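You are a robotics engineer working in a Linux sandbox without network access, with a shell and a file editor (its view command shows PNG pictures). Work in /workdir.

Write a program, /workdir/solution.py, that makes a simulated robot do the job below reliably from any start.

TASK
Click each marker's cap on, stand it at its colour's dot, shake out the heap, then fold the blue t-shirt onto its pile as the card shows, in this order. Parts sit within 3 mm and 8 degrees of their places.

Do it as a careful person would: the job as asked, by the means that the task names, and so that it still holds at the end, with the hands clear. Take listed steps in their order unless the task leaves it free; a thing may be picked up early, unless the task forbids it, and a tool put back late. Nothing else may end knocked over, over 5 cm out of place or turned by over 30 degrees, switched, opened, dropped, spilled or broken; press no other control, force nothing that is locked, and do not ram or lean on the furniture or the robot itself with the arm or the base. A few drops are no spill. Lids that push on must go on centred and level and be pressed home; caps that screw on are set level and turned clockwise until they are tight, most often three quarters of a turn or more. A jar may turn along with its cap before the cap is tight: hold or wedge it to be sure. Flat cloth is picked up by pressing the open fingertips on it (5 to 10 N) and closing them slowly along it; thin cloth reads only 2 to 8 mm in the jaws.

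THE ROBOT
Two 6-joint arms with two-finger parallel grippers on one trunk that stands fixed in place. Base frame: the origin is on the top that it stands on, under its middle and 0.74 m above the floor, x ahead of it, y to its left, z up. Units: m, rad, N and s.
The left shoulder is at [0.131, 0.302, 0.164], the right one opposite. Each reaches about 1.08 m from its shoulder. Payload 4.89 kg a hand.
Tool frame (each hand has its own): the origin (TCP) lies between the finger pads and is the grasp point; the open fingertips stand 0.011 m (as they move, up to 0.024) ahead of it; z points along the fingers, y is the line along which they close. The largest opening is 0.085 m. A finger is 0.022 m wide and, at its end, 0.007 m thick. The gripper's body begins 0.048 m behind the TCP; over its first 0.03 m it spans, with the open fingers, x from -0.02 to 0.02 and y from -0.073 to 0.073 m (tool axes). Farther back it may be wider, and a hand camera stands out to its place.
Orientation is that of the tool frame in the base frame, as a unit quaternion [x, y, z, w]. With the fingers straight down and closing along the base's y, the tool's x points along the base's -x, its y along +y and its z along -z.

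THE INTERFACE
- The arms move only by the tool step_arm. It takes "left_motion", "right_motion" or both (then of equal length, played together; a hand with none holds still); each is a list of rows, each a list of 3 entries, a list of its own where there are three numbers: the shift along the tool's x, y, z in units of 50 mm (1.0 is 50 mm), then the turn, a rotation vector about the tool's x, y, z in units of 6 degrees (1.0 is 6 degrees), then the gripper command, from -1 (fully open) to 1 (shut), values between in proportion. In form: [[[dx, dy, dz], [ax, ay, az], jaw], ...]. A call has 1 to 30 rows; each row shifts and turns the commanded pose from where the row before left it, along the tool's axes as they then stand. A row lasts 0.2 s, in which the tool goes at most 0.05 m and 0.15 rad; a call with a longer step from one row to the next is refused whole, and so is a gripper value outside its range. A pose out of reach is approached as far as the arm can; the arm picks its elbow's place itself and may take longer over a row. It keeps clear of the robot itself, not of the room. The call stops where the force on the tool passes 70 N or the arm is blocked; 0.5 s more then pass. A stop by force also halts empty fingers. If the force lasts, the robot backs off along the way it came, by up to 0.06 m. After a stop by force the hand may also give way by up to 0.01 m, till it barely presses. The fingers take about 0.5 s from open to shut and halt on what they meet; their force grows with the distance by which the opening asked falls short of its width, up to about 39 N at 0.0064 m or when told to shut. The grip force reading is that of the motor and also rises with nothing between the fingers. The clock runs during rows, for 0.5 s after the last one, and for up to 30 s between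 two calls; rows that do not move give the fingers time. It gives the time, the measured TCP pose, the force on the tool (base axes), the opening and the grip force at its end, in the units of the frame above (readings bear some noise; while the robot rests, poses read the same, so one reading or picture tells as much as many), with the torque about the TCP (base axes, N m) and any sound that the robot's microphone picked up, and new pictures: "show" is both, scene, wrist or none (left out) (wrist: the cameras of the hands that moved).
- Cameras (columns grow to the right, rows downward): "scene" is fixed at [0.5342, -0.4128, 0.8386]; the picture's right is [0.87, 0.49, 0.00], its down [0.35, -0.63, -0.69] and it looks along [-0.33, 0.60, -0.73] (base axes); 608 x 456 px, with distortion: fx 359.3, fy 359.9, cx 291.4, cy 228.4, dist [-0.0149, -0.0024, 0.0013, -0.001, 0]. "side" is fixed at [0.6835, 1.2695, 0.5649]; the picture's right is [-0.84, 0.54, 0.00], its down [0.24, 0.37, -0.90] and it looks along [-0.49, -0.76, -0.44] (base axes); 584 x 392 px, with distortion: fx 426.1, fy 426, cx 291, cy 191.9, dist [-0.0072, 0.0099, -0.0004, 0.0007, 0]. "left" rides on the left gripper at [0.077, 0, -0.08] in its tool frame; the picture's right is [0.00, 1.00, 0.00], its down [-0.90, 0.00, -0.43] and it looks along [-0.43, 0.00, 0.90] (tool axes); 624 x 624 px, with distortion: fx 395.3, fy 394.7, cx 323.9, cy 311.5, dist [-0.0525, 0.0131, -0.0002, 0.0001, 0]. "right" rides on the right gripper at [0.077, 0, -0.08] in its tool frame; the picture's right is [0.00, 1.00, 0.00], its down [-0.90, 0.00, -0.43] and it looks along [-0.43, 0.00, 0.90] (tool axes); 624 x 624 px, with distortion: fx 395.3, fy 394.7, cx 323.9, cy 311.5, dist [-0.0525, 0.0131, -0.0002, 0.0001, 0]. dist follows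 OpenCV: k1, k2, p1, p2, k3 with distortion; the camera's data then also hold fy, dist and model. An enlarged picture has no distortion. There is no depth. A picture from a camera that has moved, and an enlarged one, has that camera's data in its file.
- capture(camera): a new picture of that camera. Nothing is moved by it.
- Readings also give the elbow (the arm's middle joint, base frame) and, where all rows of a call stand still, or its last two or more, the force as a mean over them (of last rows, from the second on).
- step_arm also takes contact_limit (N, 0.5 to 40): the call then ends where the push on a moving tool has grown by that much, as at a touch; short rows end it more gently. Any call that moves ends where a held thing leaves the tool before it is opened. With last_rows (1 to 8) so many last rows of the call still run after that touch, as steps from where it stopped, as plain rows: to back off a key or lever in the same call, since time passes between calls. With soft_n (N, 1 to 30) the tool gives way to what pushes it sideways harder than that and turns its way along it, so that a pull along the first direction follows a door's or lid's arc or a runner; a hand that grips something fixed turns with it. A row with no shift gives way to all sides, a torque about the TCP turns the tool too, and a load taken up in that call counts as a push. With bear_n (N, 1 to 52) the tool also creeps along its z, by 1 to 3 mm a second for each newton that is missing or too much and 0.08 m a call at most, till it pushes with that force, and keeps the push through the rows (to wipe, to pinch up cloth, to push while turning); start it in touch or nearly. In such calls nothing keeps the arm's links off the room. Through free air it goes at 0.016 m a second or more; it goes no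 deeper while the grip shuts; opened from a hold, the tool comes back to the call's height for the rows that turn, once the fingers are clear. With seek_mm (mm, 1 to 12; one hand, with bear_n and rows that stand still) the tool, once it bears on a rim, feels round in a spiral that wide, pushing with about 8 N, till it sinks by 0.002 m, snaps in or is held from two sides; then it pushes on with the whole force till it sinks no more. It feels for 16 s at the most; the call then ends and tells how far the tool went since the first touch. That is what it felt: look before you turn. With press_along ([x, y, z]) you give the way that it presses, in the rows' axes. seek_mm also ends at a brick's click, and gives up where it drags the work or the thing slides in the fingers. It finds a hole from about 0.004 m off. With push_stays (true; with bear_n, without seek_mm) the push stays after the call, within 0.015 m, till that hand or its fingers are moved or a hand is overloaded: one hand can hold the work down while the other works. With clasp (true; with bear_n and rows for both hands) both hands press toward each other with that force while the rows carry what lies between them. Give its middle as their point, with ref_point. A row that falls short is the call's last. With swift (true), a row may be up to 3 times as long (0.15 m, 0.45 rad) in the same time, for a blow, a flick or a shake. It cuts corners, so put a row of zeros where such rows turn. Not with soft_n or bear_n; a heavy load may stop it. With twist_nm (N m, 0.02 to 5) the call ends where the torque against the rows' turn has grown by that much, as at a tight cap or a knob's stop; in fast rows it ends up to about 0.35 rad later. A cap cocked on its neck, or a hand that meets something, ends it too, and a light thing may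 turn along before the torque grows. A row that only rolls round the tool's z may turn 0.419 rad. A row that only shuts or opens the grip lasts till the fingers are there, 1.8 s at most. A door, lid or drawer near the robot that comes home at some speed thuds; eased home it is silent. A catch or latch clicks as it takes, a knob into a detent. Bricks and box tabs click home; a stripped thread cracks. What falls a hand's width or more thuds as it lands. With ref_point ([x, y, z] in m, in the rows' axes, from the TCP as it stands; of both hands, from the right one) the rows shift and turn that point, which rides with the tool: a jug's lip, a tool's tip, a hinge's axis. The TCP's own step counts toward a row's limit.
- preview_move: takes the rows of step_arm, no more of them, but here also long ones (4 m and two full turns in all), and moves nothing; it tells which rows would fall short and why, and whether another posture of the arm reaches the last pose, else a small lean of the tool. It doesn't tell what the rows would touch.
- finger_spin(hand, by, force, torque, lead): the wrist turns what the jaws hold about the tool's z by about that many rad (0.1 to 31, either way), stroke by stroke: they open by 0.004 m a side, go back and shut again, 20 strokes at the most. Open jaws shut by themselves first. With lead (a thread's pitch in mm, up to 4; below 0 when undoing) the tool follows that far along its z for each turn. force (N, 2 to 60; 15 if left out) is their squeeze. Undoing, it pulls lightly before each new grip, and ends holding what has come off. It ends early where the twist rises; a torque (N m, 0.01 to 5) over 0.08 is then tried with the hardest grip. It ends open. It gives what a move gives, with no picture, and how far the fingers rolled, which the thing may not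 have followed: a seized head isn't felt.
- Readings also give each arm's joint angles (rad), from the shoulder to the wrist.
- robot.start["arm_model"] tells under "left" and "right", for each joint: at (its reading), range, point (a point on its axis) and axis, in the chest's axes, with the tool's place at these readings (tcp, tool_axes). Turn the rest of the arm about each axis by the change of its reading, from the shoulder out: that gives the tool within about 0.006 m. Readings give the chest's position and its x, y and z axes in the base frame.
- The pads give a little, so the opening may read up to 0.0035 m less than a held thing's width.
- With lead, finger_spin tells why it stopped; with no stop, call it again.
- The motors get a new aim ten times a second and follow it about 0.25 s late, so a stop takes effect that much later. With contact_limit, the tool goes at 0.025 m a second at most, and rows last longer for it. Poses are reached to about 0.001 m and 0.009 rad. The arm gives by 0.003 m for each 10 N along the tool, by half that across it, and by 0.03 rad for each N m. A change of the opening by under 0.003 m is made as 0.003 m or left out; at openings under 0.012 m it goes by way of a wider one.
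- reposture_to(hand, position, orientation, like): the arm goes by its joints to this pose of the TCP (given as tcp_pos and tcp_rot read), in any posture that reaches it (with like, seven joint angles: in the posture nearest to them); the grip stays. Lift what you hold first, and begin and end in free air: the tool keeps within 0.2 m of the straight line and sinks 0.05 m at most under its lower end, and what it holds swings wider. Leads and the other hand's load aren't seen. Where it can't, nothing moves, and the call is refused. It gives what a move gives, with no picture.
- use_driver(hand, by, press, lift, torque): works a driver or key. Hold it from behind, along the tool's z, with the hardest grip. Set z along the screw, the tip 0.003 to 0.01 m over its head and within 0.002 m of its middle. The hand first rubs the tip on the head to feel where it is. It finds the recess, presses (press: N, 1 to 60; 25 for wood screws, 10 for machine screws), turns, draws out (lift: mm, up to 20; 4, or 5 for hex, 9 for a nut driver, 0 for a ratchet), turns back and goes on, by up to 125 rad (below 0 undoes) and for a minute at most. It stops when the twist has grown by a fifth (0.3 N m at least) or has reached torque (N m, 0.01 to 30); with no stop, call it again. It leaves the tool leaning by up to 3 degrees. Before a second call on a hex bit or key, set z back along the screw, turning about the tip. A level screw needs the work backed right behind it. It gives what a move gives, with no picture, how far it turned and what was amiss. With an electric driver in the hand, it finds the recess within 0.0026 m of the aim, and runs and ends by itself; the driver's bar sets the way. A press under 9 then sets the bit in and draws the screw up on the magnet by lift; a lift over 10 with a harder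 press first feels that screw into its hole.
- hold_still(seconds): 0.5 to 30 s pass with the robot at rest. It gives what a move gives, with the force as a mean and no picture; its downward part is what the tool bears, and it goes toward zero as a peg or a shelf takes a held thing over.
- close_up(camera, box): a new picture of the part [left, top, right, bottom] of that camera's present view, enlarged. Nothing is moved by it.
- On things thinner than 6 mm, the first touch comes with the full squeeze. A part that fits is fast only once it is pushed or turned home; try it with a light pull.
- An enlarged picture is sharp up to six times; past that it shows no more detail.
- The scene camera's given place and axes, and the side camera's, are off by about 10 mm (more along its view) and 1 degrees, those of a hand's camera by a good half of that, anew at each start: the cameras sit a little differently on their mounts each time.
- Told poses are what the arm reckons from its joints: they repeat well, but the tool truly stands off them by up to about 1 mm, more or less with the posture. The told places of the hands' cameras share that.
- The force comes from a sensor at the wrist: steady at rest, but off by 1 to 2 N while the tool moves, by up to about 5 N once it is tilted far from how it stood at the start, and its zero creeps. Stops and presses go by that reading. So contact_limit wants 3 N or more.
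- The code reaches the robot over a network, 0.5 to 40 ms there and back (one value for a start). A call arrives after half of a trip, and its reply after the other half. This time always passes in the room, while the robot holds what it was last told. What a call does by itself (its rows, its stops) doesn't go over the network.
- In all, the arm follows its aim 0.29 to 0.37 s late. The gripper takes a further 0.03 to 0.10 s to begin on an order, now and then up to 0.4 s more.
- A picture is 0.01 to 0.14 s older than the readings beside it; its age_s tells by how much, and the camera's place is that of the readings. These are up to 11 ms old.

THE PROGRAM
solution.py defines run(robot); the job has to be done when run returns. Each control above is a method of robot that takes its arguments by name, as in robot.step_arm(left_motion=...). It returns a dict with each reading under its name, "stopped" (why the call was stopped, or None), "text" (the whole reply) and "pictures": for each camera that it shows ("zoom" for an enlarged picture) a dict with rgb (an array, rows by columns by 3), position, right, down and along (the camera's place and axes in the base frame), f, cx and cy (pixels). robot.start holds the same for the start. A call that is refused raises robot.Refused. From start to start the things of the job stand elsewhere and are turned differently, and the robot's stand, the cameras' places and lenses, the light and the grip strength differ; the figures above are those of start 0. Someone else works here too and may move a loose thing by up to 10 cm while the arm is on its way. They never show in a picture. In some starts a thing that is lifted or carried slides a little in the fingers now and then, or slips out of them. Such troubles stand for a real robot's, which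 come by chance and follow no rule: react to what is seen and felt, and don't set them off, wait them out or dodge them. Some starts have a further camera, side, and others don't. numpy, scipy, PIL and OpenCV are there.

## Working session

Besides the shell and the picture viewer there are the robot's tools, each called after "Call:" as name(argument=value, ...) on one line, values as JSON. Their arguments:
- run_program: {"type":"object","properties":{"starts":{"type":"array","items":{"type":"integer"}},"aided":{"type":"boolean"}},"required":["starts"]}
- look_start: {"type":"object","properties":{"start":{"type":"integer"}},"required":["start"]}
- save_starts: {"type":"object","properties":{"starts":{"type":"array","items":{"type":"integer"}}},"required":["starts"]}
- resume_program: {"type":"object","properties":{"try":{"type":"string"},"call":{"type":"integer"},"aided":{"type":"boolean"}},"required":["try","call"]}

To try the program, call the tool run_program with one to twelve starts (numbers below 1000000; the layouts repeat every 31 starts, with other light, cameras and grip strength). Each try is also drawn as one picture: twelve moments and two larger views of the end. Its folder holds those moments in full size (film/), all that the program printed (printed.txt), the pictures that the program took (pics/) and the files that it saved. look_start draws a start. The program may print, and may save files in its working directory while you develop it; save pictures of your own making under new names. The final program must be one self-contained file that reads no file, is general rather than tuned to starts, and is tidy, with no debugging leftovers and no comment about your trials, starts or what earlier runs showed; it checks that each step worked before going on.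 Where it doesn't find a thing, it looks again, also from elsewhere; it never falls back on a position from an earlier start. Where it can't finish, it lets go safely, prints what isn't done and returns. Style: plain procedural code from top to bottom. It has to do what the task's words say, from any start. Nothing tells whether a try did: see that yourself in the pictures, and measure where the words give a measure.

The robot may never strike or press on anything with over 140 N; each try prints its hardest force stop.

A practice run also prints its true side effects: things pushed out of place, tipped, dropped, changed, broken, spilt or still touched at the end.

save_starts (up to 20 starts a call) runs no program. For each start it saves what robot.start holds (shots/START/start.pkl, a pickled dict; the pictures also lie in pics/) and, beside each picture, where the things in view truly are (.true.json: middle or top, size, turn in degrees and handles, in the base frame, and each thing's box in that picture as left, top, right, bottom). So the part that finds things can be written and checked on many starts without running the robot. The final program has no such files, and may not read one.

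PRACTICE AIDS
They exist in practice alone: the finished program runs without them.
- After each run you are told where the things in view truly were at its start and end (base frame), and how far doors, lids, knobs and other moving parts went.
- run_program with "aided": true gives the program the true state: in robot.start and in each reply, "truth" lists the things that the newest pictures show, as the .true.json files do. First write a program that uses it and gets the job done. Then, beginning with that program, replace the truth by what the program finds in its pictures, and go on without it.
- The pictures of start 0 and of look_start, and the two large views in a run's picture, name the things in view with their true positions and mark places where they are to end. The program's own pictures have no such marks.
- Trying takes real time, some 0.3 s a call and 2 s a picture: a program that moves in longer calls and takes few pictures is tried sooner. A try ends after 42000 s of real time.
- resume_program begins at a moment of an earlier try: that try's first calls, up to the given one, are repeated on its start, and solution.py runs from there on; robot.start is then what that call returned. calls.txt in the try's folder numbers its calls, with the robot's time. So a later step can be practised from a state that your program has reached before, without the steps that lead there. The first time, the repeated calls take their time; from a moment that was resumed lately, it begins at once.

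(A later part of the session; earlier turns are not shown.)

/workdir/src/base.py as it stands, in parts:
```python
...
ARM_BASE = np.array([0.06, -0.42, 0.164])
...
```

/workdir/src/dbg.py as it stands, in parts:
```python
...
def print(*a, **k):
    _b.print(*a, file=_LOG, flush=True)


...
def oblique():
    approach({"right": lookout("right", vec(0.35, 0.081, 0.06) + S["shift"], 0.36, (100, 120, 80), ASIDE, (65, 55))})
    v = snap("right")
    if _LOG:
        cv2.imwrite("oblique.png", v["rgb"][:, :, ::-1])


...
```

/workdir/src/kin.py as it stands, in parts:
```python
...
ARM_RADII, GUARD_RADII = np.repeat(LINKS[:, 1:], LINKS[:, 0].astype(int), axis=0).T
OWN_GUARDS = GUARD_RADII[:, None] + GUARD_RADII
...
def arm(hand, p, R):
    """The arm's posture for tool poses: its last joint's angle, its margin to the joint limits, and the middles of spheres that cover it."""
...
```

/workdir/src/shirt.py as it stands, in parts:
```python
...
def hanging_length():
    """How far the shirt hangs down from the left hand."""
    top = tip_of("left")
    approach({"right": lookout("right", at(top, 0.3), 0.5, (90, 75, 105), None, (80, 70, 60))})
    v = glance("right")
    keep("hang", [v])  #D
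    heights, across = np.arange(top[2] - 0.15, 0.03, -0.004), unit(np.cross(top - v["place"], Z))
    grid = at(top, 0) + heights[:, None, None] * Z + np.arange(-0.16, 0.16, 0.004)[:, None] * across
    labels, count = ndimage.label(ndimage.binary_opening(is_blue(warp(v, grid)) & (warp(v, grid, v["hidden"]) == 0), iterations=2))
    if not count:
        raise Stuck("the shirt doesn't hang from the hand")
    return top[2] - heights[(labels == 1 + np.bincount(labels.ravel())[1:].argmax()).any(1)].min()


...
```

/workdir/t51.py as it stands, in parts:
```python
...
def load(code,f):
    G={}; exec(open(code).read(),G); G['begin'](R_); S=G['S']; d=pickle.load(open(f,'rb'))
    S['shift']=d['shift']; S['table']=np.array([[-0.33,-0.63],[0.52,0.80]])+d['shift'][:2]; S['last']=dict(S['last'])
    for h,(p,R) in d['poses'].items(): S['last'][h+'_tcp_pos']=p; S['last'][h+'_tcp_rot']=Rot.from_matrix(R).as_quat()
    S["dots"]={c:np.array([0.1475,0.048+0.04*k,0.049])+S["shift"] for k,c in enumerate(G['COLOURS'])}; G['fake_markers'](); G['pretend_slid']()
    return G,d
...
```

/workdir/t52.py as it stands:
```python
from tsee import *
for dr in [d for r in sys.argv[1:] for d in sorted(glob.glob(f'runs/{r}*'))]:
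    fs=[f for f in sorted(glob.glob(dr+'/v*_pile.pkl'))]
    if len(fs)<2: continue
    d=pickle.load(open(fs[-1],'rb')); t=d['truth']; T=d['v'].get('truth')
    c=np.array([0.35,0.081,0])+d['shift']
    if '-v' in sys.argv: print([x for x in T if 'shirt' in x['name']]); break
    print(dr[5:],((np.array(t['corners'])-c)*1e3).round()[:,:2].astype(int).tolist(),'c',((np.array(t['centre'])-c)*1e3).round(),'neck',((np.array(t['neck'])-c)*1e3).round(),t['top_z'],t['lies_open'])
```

```bash
cd /workdir && cat > t66.py <<'E'
from tsee import *
import re
for f in sorted(glob.glob('runs/0[1-9]*/log.txt')):
    for l in open(f):
        if "would meet the robot's body" in l and '[[' in l:
            h='left' if 'left hand' in l.split('row')[0] else 'right'
            q=eval(l[l.rindex('[['):])[h=='right']; p=np.array(q[:3]); R=Rot.from_quat(q[3:]).as_matrix()
            roll,margin,c=arm(h,p,R); (x,y,z),r=c[:-1].T,ARM_RADII[:-1]
            bases=np.hypot(np.hypot(x-ARM_BASE[0],np.abs(y)+ARM_BASE[1]),np.maximum(z-0.18,0))-r-0.072-0.034*(np.arange(len(r))==34)
            D=np.linalg.norm(c[26:,None]-c[None,:11],axis=-1)-OWN_GUARDS[26:,:11]; i,j=np.unravel_index(D.argmin(),D.shape)
            print(f[5:-8],h,p,'base',20+bases[20:].argmin(),f'{bases[20:].min():.4f}',bases[33:].round(3),'itself',26+i,j,f'{D.min():.4f}','margin %.2f'%margin, 'tip dist %.3f'%np.hypot(p[0]-0.06,abs(p[1])-0.42))
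E
python t66.py; cat dry2.py
```

```text
014_start32 right [ 0.127 -0.014  0.031] base 22 0.0319 [0.228 0.215 0.223 0.194 0.306 0.286] itself 26 2 -0.0007 margin 0.03 tip dist 0.411
014_start32 right [ 0.127 -0.014  0.031] base 22 0.0319 [0.228 0.215 0.223 0.194 0.306 0.286] itself 26 2 -0.0007 margin 0.03 tip dist 0.411
014_start49 right [ 0.127 -0.015  0.031] base 22 0.0295 [0.227 0.214 0.222 0.193 0.304 0.285] itself 26 2 -0.0031 margin 0.02 tip dist 0.411
014_start49 right [ 0.127 -0.015  0.031] base 22 0.0308 [0.227 0.214 0.222 0.193 0.304 0.285] itself 26 2 -0.0018 margin 0.02 tip dist 0.411
014_start56 right [ 0.27  -0.265  0.1  ] base 22 0.0568 [0.125 0.095 0.103 0.064 0.163 0.169] itself 36 2 -0.0086 margin 0.07 tip dist 0.261
014_start56 right [ 0.27  -0.265  0.1  ] base 22 0.0572 [0.125 0.095 0.103 0.064 0.163 0.169] itself 36 2 -0.0085 margin 0.07 tip dist 0.261
014_start56 right [ 0.27  -0.265  0.1  ] base 22 0.0572 [0.125 0.095 0.103 0.064 0.163 0.169] itself 36 2 -0.0085 margin 0.07 tip dist 0.261
014_start56 right [ 0.269 -0.261  0.099] base 22 0.0548 [0.125 0.096 0.104 0.065 0.164 0.17 ] itself 36 2 -0.0082 margin 0.07 tip dist 0.263
014_start56 right [ 0.269 -0.276  0.119] base 36 0.0622 [0.113 0.083 0.095 0.062 0.175 0.135] itself 38 2 -0.0129 margin 0.05 tip dist 0.254
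015_start31 left [0.104 0.617 0.051] base 22 0.0389 [0.096 0.058 0.126 0.145 0.063 0.169] itself 34 3 0.0032 margin 0.08 tip dist 0.202
015_start31 left [0.104 0.616 0.052] base 22 0.0391 [0.095 0.057 0.125 0.145 0.062 0.168] itself 34 3 0.0016 margin 0.08 tip dist 0.201
015_start31 left [0.104 0.616 0.052] base 22 0.0391 [0.095 0.057 0.125 0.145 0.062 0.168] itself 34 3 0.0016 margin 0.08 tip dist 0.201
015_start31 left [0.104 0.616 0.052] base 22 0.0393 [0.095 0.057 0.125 0.145 0.062 0.168] itself 34 3 0.0016 margin 0.08 tip dist 0.201
015_start32 left [0.032 0.62  0.108] base 34 0.0683 [0.114 0.068 0.142 0.162 0.073 0.173] itself 39 3 -0.0006 margin 0.12 tip dist 0.202
015_start33 left [0.05  0.612 0.106] base 34 0.0553 [0.099 0.055 0.127 0.146 0.059 0.162] itself 39 3 -0.0202 margin 0.10 tip dist 0.192
015_start34 left [0.088 0.614 0.05 ] base 22 0.0375 [0.094 0.055 0.127 0.15  0.062 0.163] itself 34 3 0.0049 margin 0.07 tip dist 0.196
015_start34 left [0.089 0.614 0.052] base 22 0.0390 [0.094 0.055 0.127 0.149 0.062 0.163] itself 34 3 0.0045 margin 0.08 tip dist 0.196
015_start34 left [0.089 0.614 0.052] base 22 0.0390 [0.094 0.055 0.127 0.149 0.062 0.163] itself 34 3 0.0045 margin 0.08 tip dist 0.196
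015_start34 left [0.089 0.614 0.052] base 22 0.0390 [0.094 0.055 0.127 0.149 0.062 0.163] itself 34 3 0.0045 margin 0.08 tip dist 0.196
015_start34 left [0.089 0.614 0.052] base 22 0.0390 [0.094 0.055 0.127 0.149 0.062 0.163] itself 34 3 0.0045 margin 0.08 tip dist 0.196
015_start34 left [0.093 0.613 0.048] base 22 0.0251 [0.089 0.052 0.105 0.112 0.055 0.164] itself 37 3 -0.0036 margin 0.04 tip dist 0.196
015_start34 left [0.094 0.613 0.047] base 22 0.0223 [0.089 0.052 0.1   0.104 0.056 0.163] itself 37 3 -0.0073 margin 0.03 tip dist 0.196
068_start20 right [0.138 0.319 0.071] base 34 0.0023 [0.048 0.002 0.094 0.129 0.081 0.044] itself 26 9 0.2593 margin 0.51 tip dist 0.128
068_start20 right [0.139 0.319 0.074] base 34 0.0045 [0.051 0.005 0.097 0.131 0.082 0.046] itself 26 9 0.2588 margin 0.51 tip dist 0.128
070_start19 left [0.309 0.672 0.035] base 22 0.0281 [0.18  0.162 0.215 0.23  0.282 0.194] itself 26 2 -0.0011 margin 0.03 tip dist 0.354
070_start19 left [0.311 0.672 0.035] base 22 0.0278 [0.181 0.163 0.216 0.231 0.283 0.195] itself 26 2 -0.0014 margin 0.03 tip dist 0.356
072_start25 right [ 0.154 -0.343  0.032] base 34 0.0107 [0.063 0.011 0.103 0.135 0.052 0.08 ] itself 26 2 0.0031 margin 0.04 tip dist 0.122
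073_start25 right [ 0.155 -0.339  0.037] base 34 0.0202 [0.075 0.02  0.112 0.142 0.059 0.086] itself 37 1 0.0233 margin 0.10 tip dist 0.125
073_start25 right [ 0.156 -0.338  0.039] base 34 0.0214 [0.076 0.021 0.114 0.143 0.061 0.087] itself 37 1 0.0230 margin 0.10 tip dist 0.126
077_start68 left [0.046 0.556 0.117] base 34 0.0484 [0.112 0.048 0.094 0.078 0.115 0.07 ] itself 39 1 -0.0135 margin 0.18 tip dist 0.137
077_start78 left [0.038 0.542 0.032] base 34 0.0410 [0.106 0.041 0.085 0.06  0.097 0.072] itself 36 0 0.0233 margin 0.17 tip dist 0.124
077_start78 left [0.038 0.542 0.032] base 34 0.0410 [0.106 0.041 0.085 0.06  0.097 0.072] itself 36 0 0.0233 margin 0.17 tip dist 0.124
"""kinematic dry run of the cloth steps with drawn maps"""
import sys, os, numpy as np, traceback, cv2
from fake import Fake
np.set_printoptions(precision=3,suppress=True,linewidth=200)
for n in sys.argv[1:]:
    os.environ['START']=n
    G={}
    exec(open('solution.py').read(),G)
    f=Fake(int(n)%31,G); f.thick=0.007
    tags=[]
    G['keep']=lambda tag,views: tags.append(tag)
    G['film']=lambda *a: None
    G['say']=lambda t='': print('!!',tags[-1],t) if t[:5] in ('pinch','slide') else None
    G['print']=lambda *a: print('!!',*a) if a[0] in ('CRASH','STUCK','failed') else None
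    G['find_print']=lambda m: np.zeros(2) if (tags[-1] in ('diag','pile','bare') or (os.environ.get('FLIP') and tags.count('flat')==1)) else None
    def relief(views,grid):
        h=np.full(grid.shape[:2],0.07); h[-30:]=0.06; h[20,20]=float(os.environ.get('BUMP',0.09)); return h
    G['relief']=relief
    def cloth_map(views,z,limit=0,G=G,tags=tags):
        S=G['S']; sh=S['shift']; tag=tags[-1]; H=G['HALF_SHIRT']; full=np.vstack([H,(H*[1,-1])[::-1]]); lie=G['best_lie'](); W=G['HALF_WIDTH']
        if tag=='stuck': return None
        if tag=='heap': poly=np.array([(-.04,.87),(.14,.92),(.13,1.04),(-0.02,1.01)])+sh[:2]+[float(os.environ.get('HX',0)),0]
        elif tag=='tail': poly=np.array([(.47,.05),(.4,.3),(.25,.3),(.38,.04)])+[sh[0],max(.31,.31+sh[1])]
        elif tag in('pile','bare'): poly=np.array([(-1,-1),(1,-1),(1,1),(-1,1)])*[.122,.1075]+[.35,.081]+sh[:2]
        else:
            if tag=='diag': lie=np.array([.174+sh[0]+.27*max(sh[1],0),max(.29,.27+sh[1])+.03,1.36+max(sh[1],0)]); full=np.vstack([H[1:],(H*[1,-1])[:4:-1]])
            if tag=='one': full=np.clip(full,[-1,-W],[1,1])
            if tag in('strip','dragged'): full=np.clip(full,[-1,-W],[1,W])
            if tag=='half': full=np.clip(full,[.235,-W],[1,W])
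            if tag in('half','dragged'): lie=np.r_[G['on_shirt']((0.346+sh[0]+float(os.environ.get('NX',0)),0.312+sh[1],1.6),-0.476,0)[:2],1.6]
            poly=G['on_shirt'](lie,*full.T)[:,:2]
        body=np.zeros(G['CELLS'],np.uint8); cv2.fillPoly(body,[((poly-G['CORNER'])/0.002)[:,::-1].round().astype(np.int32)],1); body=body>0
        nd=G['ndimage']
        return dict(rgb=np.zeros((*body.shape,3),np.uint8),seen=np.ones_like(body),body=body,points=G['CORNER']+0.002*np.argwhere(body),outside=np.where(body,.5-nd.distance_transform_edt(body),nd.distance_transform_edt(~body)-.5)*.002)
    G['cloth_map']=cloth_map
    def hl(G=G):
        G['approach']({"right": G['lookout']("right", G['at'](G['tip_of']('left'), 0.3), 0.5, (90, 75, 105), None, (80, 70, 60))}); return 0.45
    G['hanging_length']=hl
    print('!! start',n)
    G['run'](f)
    print('!! time',f.r['time'])
```

```bash
cd /workdir && python t52.py 077 | cut -c1-250; grep -h "on pile\|^heights" runs/077*/log.txt | cut -c1-200; cat all2.py | head -50; python all2.py 077; ls runs/*/ | grep -i card | head; ls tmp | head -50
```

```text
077_start63 [[121, -83], [94, 116], [-113, 119], [-111, -102]] c [ 6.  8. 62.] neck [-106.   -7.   60.] 0.082 0.28
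077_start64 [[106, -93], [97, 114], [-106, 122], [-98, -93]] c [ 5.  9. 63.] neck [-101.   -5.   58.] 0.086 0.26
077_start67 [[121, 84], [-96, 100], [-107, -105], [109, -117]] c [ 12. -15.  62.] neck [-108.  -30.   68.] 0.085 0.28
077_start69 [[109, 104], [-108, 95], [-111, -102], [112, -97]] c [ 8. -1. 62.] neck [-104.   -2.   58.] 0.086 0.28
077_start70 [[108, -103], [103, 101], [-115, 93], [-107, -112]] c [ 6. -1. 63.] neck [-101.   -0.   57.] 0.088 0.27
077_start73 [[113, -103], [114, 97], [-103, 107], [-105, -90]] c [ 9. -0. 63.] neck [-103.   18.   76.] 0.096 0.26
077_start80 [[109, -97], [94, 102], [-96, 108], [-106, -118]] c [-2. -2. 63.] neck [-114.  -10.   54.] 0.082 0.28
on pile [-0.119  0.121 -0.105  0.122] [-0.014  0.001]
heights 0.07600000000000004 0.08200000000000005 (np.int64(62), np.int64(0)) low 0.06600000000000003 collar 0.061821666666666705
on pile [-0.109  0.121 -0.107  0.123] [-0.008  0.009]
heights 0.07800000000000004 0.08800000000000005 (np.int64(109), np.int64(46)) low 0.07300000000000004 collar 0.07020333333333338
on pile [-0.123  0.126 -0.117  0.109] [-0.012 -0.025]
on pile [-0.119  0.121 -0.115  0.116] [-0.011  0.002]
heights 0.07400000000000004 0.08900000000000005 (np.int64(15), np.int64(0)) low 0.06500000000000003 collar 0.06484750000000004
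heights 0.07300000000000004 0.08500000000000005 (np.int64(66), np.int64(0)) low 0.06400000000000003 collar 0.06409583333333338
on pile [-0.111  0.121 -0.112  0.11 ] [-0.016  0.002]
heights 0.07500000000000004 0.08700000000000005 (np.int64(11), np.int64(158)) low 0.06400000000000003 collar 0.06384000000000005
on pile [-0.116  0.114 -0.103  0.109] [-0.014  0.018]
heights 0.07700000000000004 0.09100000000000005 (np.int64(193), np.int64(59)) low 0.06700000000000003 collar 0.0713408333333334
heights 0.07600000000000004 0.08600000000000005 (np.int64(89), np.int64(49)) low 0.06700000000000003 collar 0.06497500000000005
on pile [-0.109  0.135 -0.12   0.106] [-0.032  0.004]
"""all2.py run...: strip, half fold and end of each fold"""
from tsee import *
import os
n=310; out=[]
def top(f):
    tag=os.path.basename(f)[4:-4]
    d=pickle.load(open(f,'rb')); setup(d); t=d['truth'] or {}; pile='pile' in tag or 'half' in tag; size=''
    if pile: c,half,z=np.array([0.35,0.081])+d['shift'][:2],0.18,0.065
    else:
        m=cloth_map(d['views'][::-1],0.005); c=(m['points'].min(0)+m['points'].max(0))/2; half=0.28; z=0.005
    g=np.dstack([*np.meshgrid(c[0]+np.linspace(-half,half,n),c[1]+np.linspace(-half,half,n),indexing='ij'),np.full((n,n),z)])
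    im=np.zeros((n,n,3),np.uint8)
    for v in d['views'][::-1 if pile else 1]:
        ok=warp(v,g,255-255*v['hidden']*(not pile))==255; im[ok]=warp(v,g)[ok]
    im=np.ascontiguousarray(im[:,:,::-1]); px=lambda p: tuple(int(x) for x in (((np.array(p[:2])-c)/half/2+0.5)*n)[::-1])
    if pile: cv2.rectangle(im,px(c-[0.122,0.1075]),px(c+[0.122,0.1075]),(0,255,255),1)
    for p in t.get('own_corners',[])[:2]+[t.get('neck',c)]: cv2.circle(im,px(p),2,(0,0,255),-1)
    for k,s in enumerate([f[5:-4].replace('start',''),f"top {t.get('top_z')}"]): cv2.putText(im,s,(3,12+13*k),0,0.4,(0,255,255),1)
    return im
for dr in [d for r in sys.argv[1:] for d in sorted(glob.glob(f'runs/{r}*'))]:
    fs=sorted(glob.glob(dr+'/v*.pkl')); idx=[i for i,f in enumerate(fs) if 'strip' in f]
    for a,b in zip(idx,idx[1:]+[None]):
        ps=[f for f in fs[a:b] if 'pile' in f[-12:] or 'half' in f[-12:]]
        if len(ps)>1: out+=[top(fs[a]),top(ps[0]),top(ps[-1])]
out+=[np.zeros((n,n,3),np.uint8)]*(-len(out)%6)
cv2.imwrite('tmp/a.png',np.vstack([np.hstack(out[i:i+6]) for i in range(0,len(out),6)]))
a.png
b.png
d1.txt
d2.txt
diag.png
flat.png
maps.pkl
o.py
o1.txt
o2.txt
odd.pkl
p.py
pile.png
q.py
r1.txt
r2.txt
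rel.pkl
```

View /workdir/tmp/a.png

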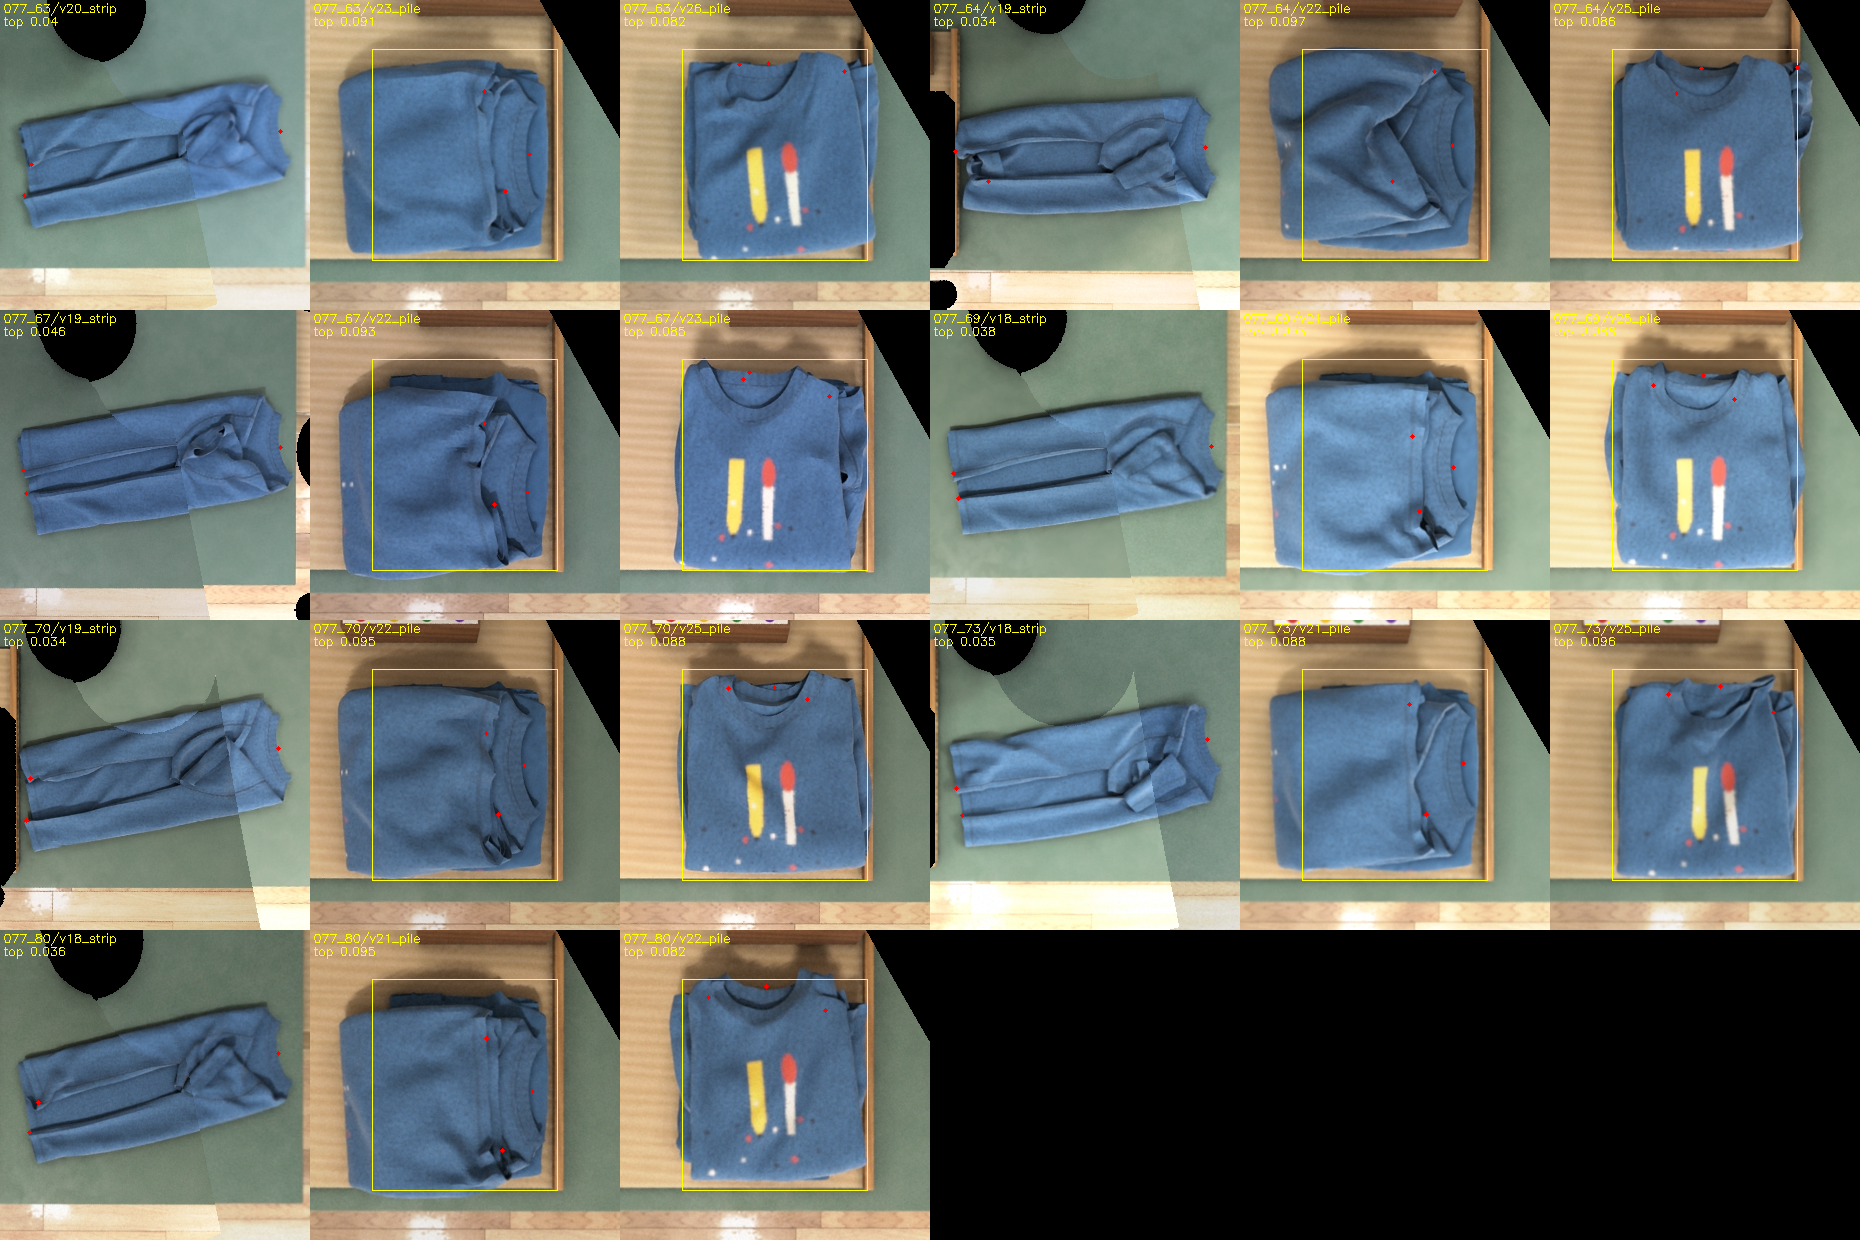

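```bash
cd /workdir && ls runs/077_start69 runs/077_start69/film; python - <<'E'
import cv2,glob,numpy as np,pickle
ims=[]
for f in sorted(glob.glob('runs/077*/oblique.png')):
    im=cv2.imread(f)[130:440,110:530]; im=cv2.convertScaleAbs(cv2.resize(im,None,fx=1.3,fy=1.3,interpolation=cv2.INTER_CUBIC),alpha=1.5); cv2.putText(im,f[5:16],(3,14),0,0.5,(0,0,0),1); ims.append(im)
    d=pickle.load(open(sorted(glob.glob(f[:-11]+'v*_pile.pkl'))[-1],'rb')); print(f[5:16],d['truth']['corners'],d['shift'].round(3),d['truth'].get('size'))
ims+=[ims[0]*0]*(-len(ims)%3)
cv2.imwrite('tmp/a.png',np.vstack([np.hstack(ims[i:i+3]) for i in range(0,len(ims),3)]))
print([ (t['name'],{k:v for k,v in t.items() if k!='box'}) for t in d['v']['truth'] if 'shirt' in t['name']])
E
grep -h "truth hang.*l \[" runs/077*/log.txt
```

```text
runs/077_start69:
calls.txt
film
film.png
log.txt
oblique.png
pics
printed.txt
sheet.png
solution.py
v01_survey.pkl
v02_mouth.pkl
v03_mouth.pkl
v04_mouth.pkl
v05_mouth.pkl
v06_carry.pkl
v07_carry.pkl
v08_carry.pkl
v09_carry.pkl
v10_bare.pkl
v11_heap.pkl
v12_hang.pkl
v13_tail.pkl
v14_diag.pkl
v15_flat.pkl
v16_flatter.pkl
v17_one.pkl
v18_strip.pkl
v19_bare.pkl
v20_dragged.pkl
v21_pile.pkl
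v22_pile.pkl
v23_stereo.pkl
v24_stereo.pkl
v25_pile.pkl

runs/077_start69/film:
00_0s.png
01_28s.png
02_71s.png
03_95s.png
04_121s.png
05_201s.png
06_253s.png
07_352s.png
08_438s.png
09_542s.png
10_747s.png
11_794s.png
077_start63 [[0.471, -0.002, 0.066], [0.444, 0.197, 0.057], [0.237, 0.2, 0.049], [0.239, -0.021, 0.054]] [-0.  0.  0.] None
077_start64 [[0.506, 0.039, 0.07], [0.497, 0.246, 0.049], [0.294, 0.254, 0.056], [0.302, 0.039, 0.058]] [0.05  0.051 0.   ] None
077_start67 [[0.471, 0.166, 0.068], [0.254, 0.182, 0.056], [0.243, -0.023, 0.055], [0.459, -0.035, 0.064]] [-0.     0.001  0.   ] None
077_start69 [[0.46, 0.185, 0.063], [0.243, 0.176, 0.061], [0.24, -0.021, 0.057], [0.463, -0.016, 0.056]] [0.001 0.    0.   ] None
077_start70 [[0.458, 0.078, 0.07], [0.453, 0.282, 0.065], [0.235, 0.274, 0.058], [0.243, 0.069, 0.054]] [0.  0.1 0. ] None
077_start73 [[0.463, 0.078, 0.059], [0.464, 0.278, 0.072], [0.247, 0.288, 0.049], [0.245, 0.091, 0.06]] [0.  0.1 0. ] None
077_start80 [[0.459, -0.016, 0.068], [0.444, 0.183, 0.049], [0.254, 0.189, 0.062], [0.244, -0.037, 0.059]] [ 0. -0.  0.] None
[('blue t-shirt', {'name': 'blue t-shirt', 'centre': [0.348, 0.079, 0.063], 'corners': [[0.459, -0.016, 0.068], [0.444, 0.183, 0.049], [0.254, 0.189, 0.062], [0.244, -0.037, 0.059]], 'top_z': 0.082, 'own_corners': [[0.249, 0.003, 0.058], [0.264, 0.139, 0.059], [0.348, 0.03, 0.059], [0.301, 0.102, 0.056]], 'lies_open': 0.28, 'neck': [0.236, 0.071, 0.054]}), ('folded blue t-shirt', {'name': 'folded blue t-shirt', 'centre': [0.346, 0.068, 0.04], 'size': [0.215, 0.244, 0.021], 'yaw': 84.0, 'tilt': 0, 'foot_top_z': [0.03, 0.05]}), ('folded blue t-shirt', {'name': 'folded blue t-shirt', 'centre': [0.336, 0.07, 0.019], 'size': [0.215, 0.244, 0.021], 'yaw': 81.0, 'tilt': 0, 'foot_top_z': [0.007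, 0.031]})]
   truth hang l [0.485 0.162 0.285] [91.  0.] r [0.488 0.006 0.285] [271. -15.] [[0.489, 0.041, 0.309], [0.485, 0.16, 0.297]] [0.499, 0.08, 0.302] 0.321
   truth hang l [0.537 0.209 0.283] [90.  0.] r [0.536 0.055 0.282] [270. -16.] [[0.514, 0.094, 0.283], [0.549, 0.224, 0.302]] [0.546, 0.129, 0.307] 0.318
   truth hang l [0.487 0.161 0.285] [91.  0.] r [0.488 0.004 0.285] [271. -15.] [[0.489, 0.047, 0.314], [0.487, 0.146, 0.293]] [0.497, 0.055, 0.286] 0.316
   truth hang l [0.486 0.161 0.283] [91.  0.] r [0.488 0.005 0.284] [271. -15.] [[0.487, 0.029, 0.299], [0.48, 0.119, 0.288]] [0.493, 0.079, 0.296] 0.316
   truth hang l [0.485 0.263 0.285] [91.  0.] r [0.488 0.105 0.284] [271. -16.] [[0.488, 0.129, 0.309], [0.483, 0.23, 0.299]] [0.491, 0.187, 0.305] 0.316
   truth hang l [0.488 0.256 0.285] [90.  0.] r [0.488 0.102 0.284] [270. -15.] [[0.487, 0.138, 0.298], [0.488, 0.26, 0.287]] [0.501, 0.195, 0.287] 0.317
   truth hang l [0.485 0.161 0.283] [91.  0.] r [0.487 0.003 0.283] [271. -16.] [[0.488, 0.004, 0.309], [0.484, 0.144, 0.292]] [0.503, 0.075, 0.291] 0.315
```

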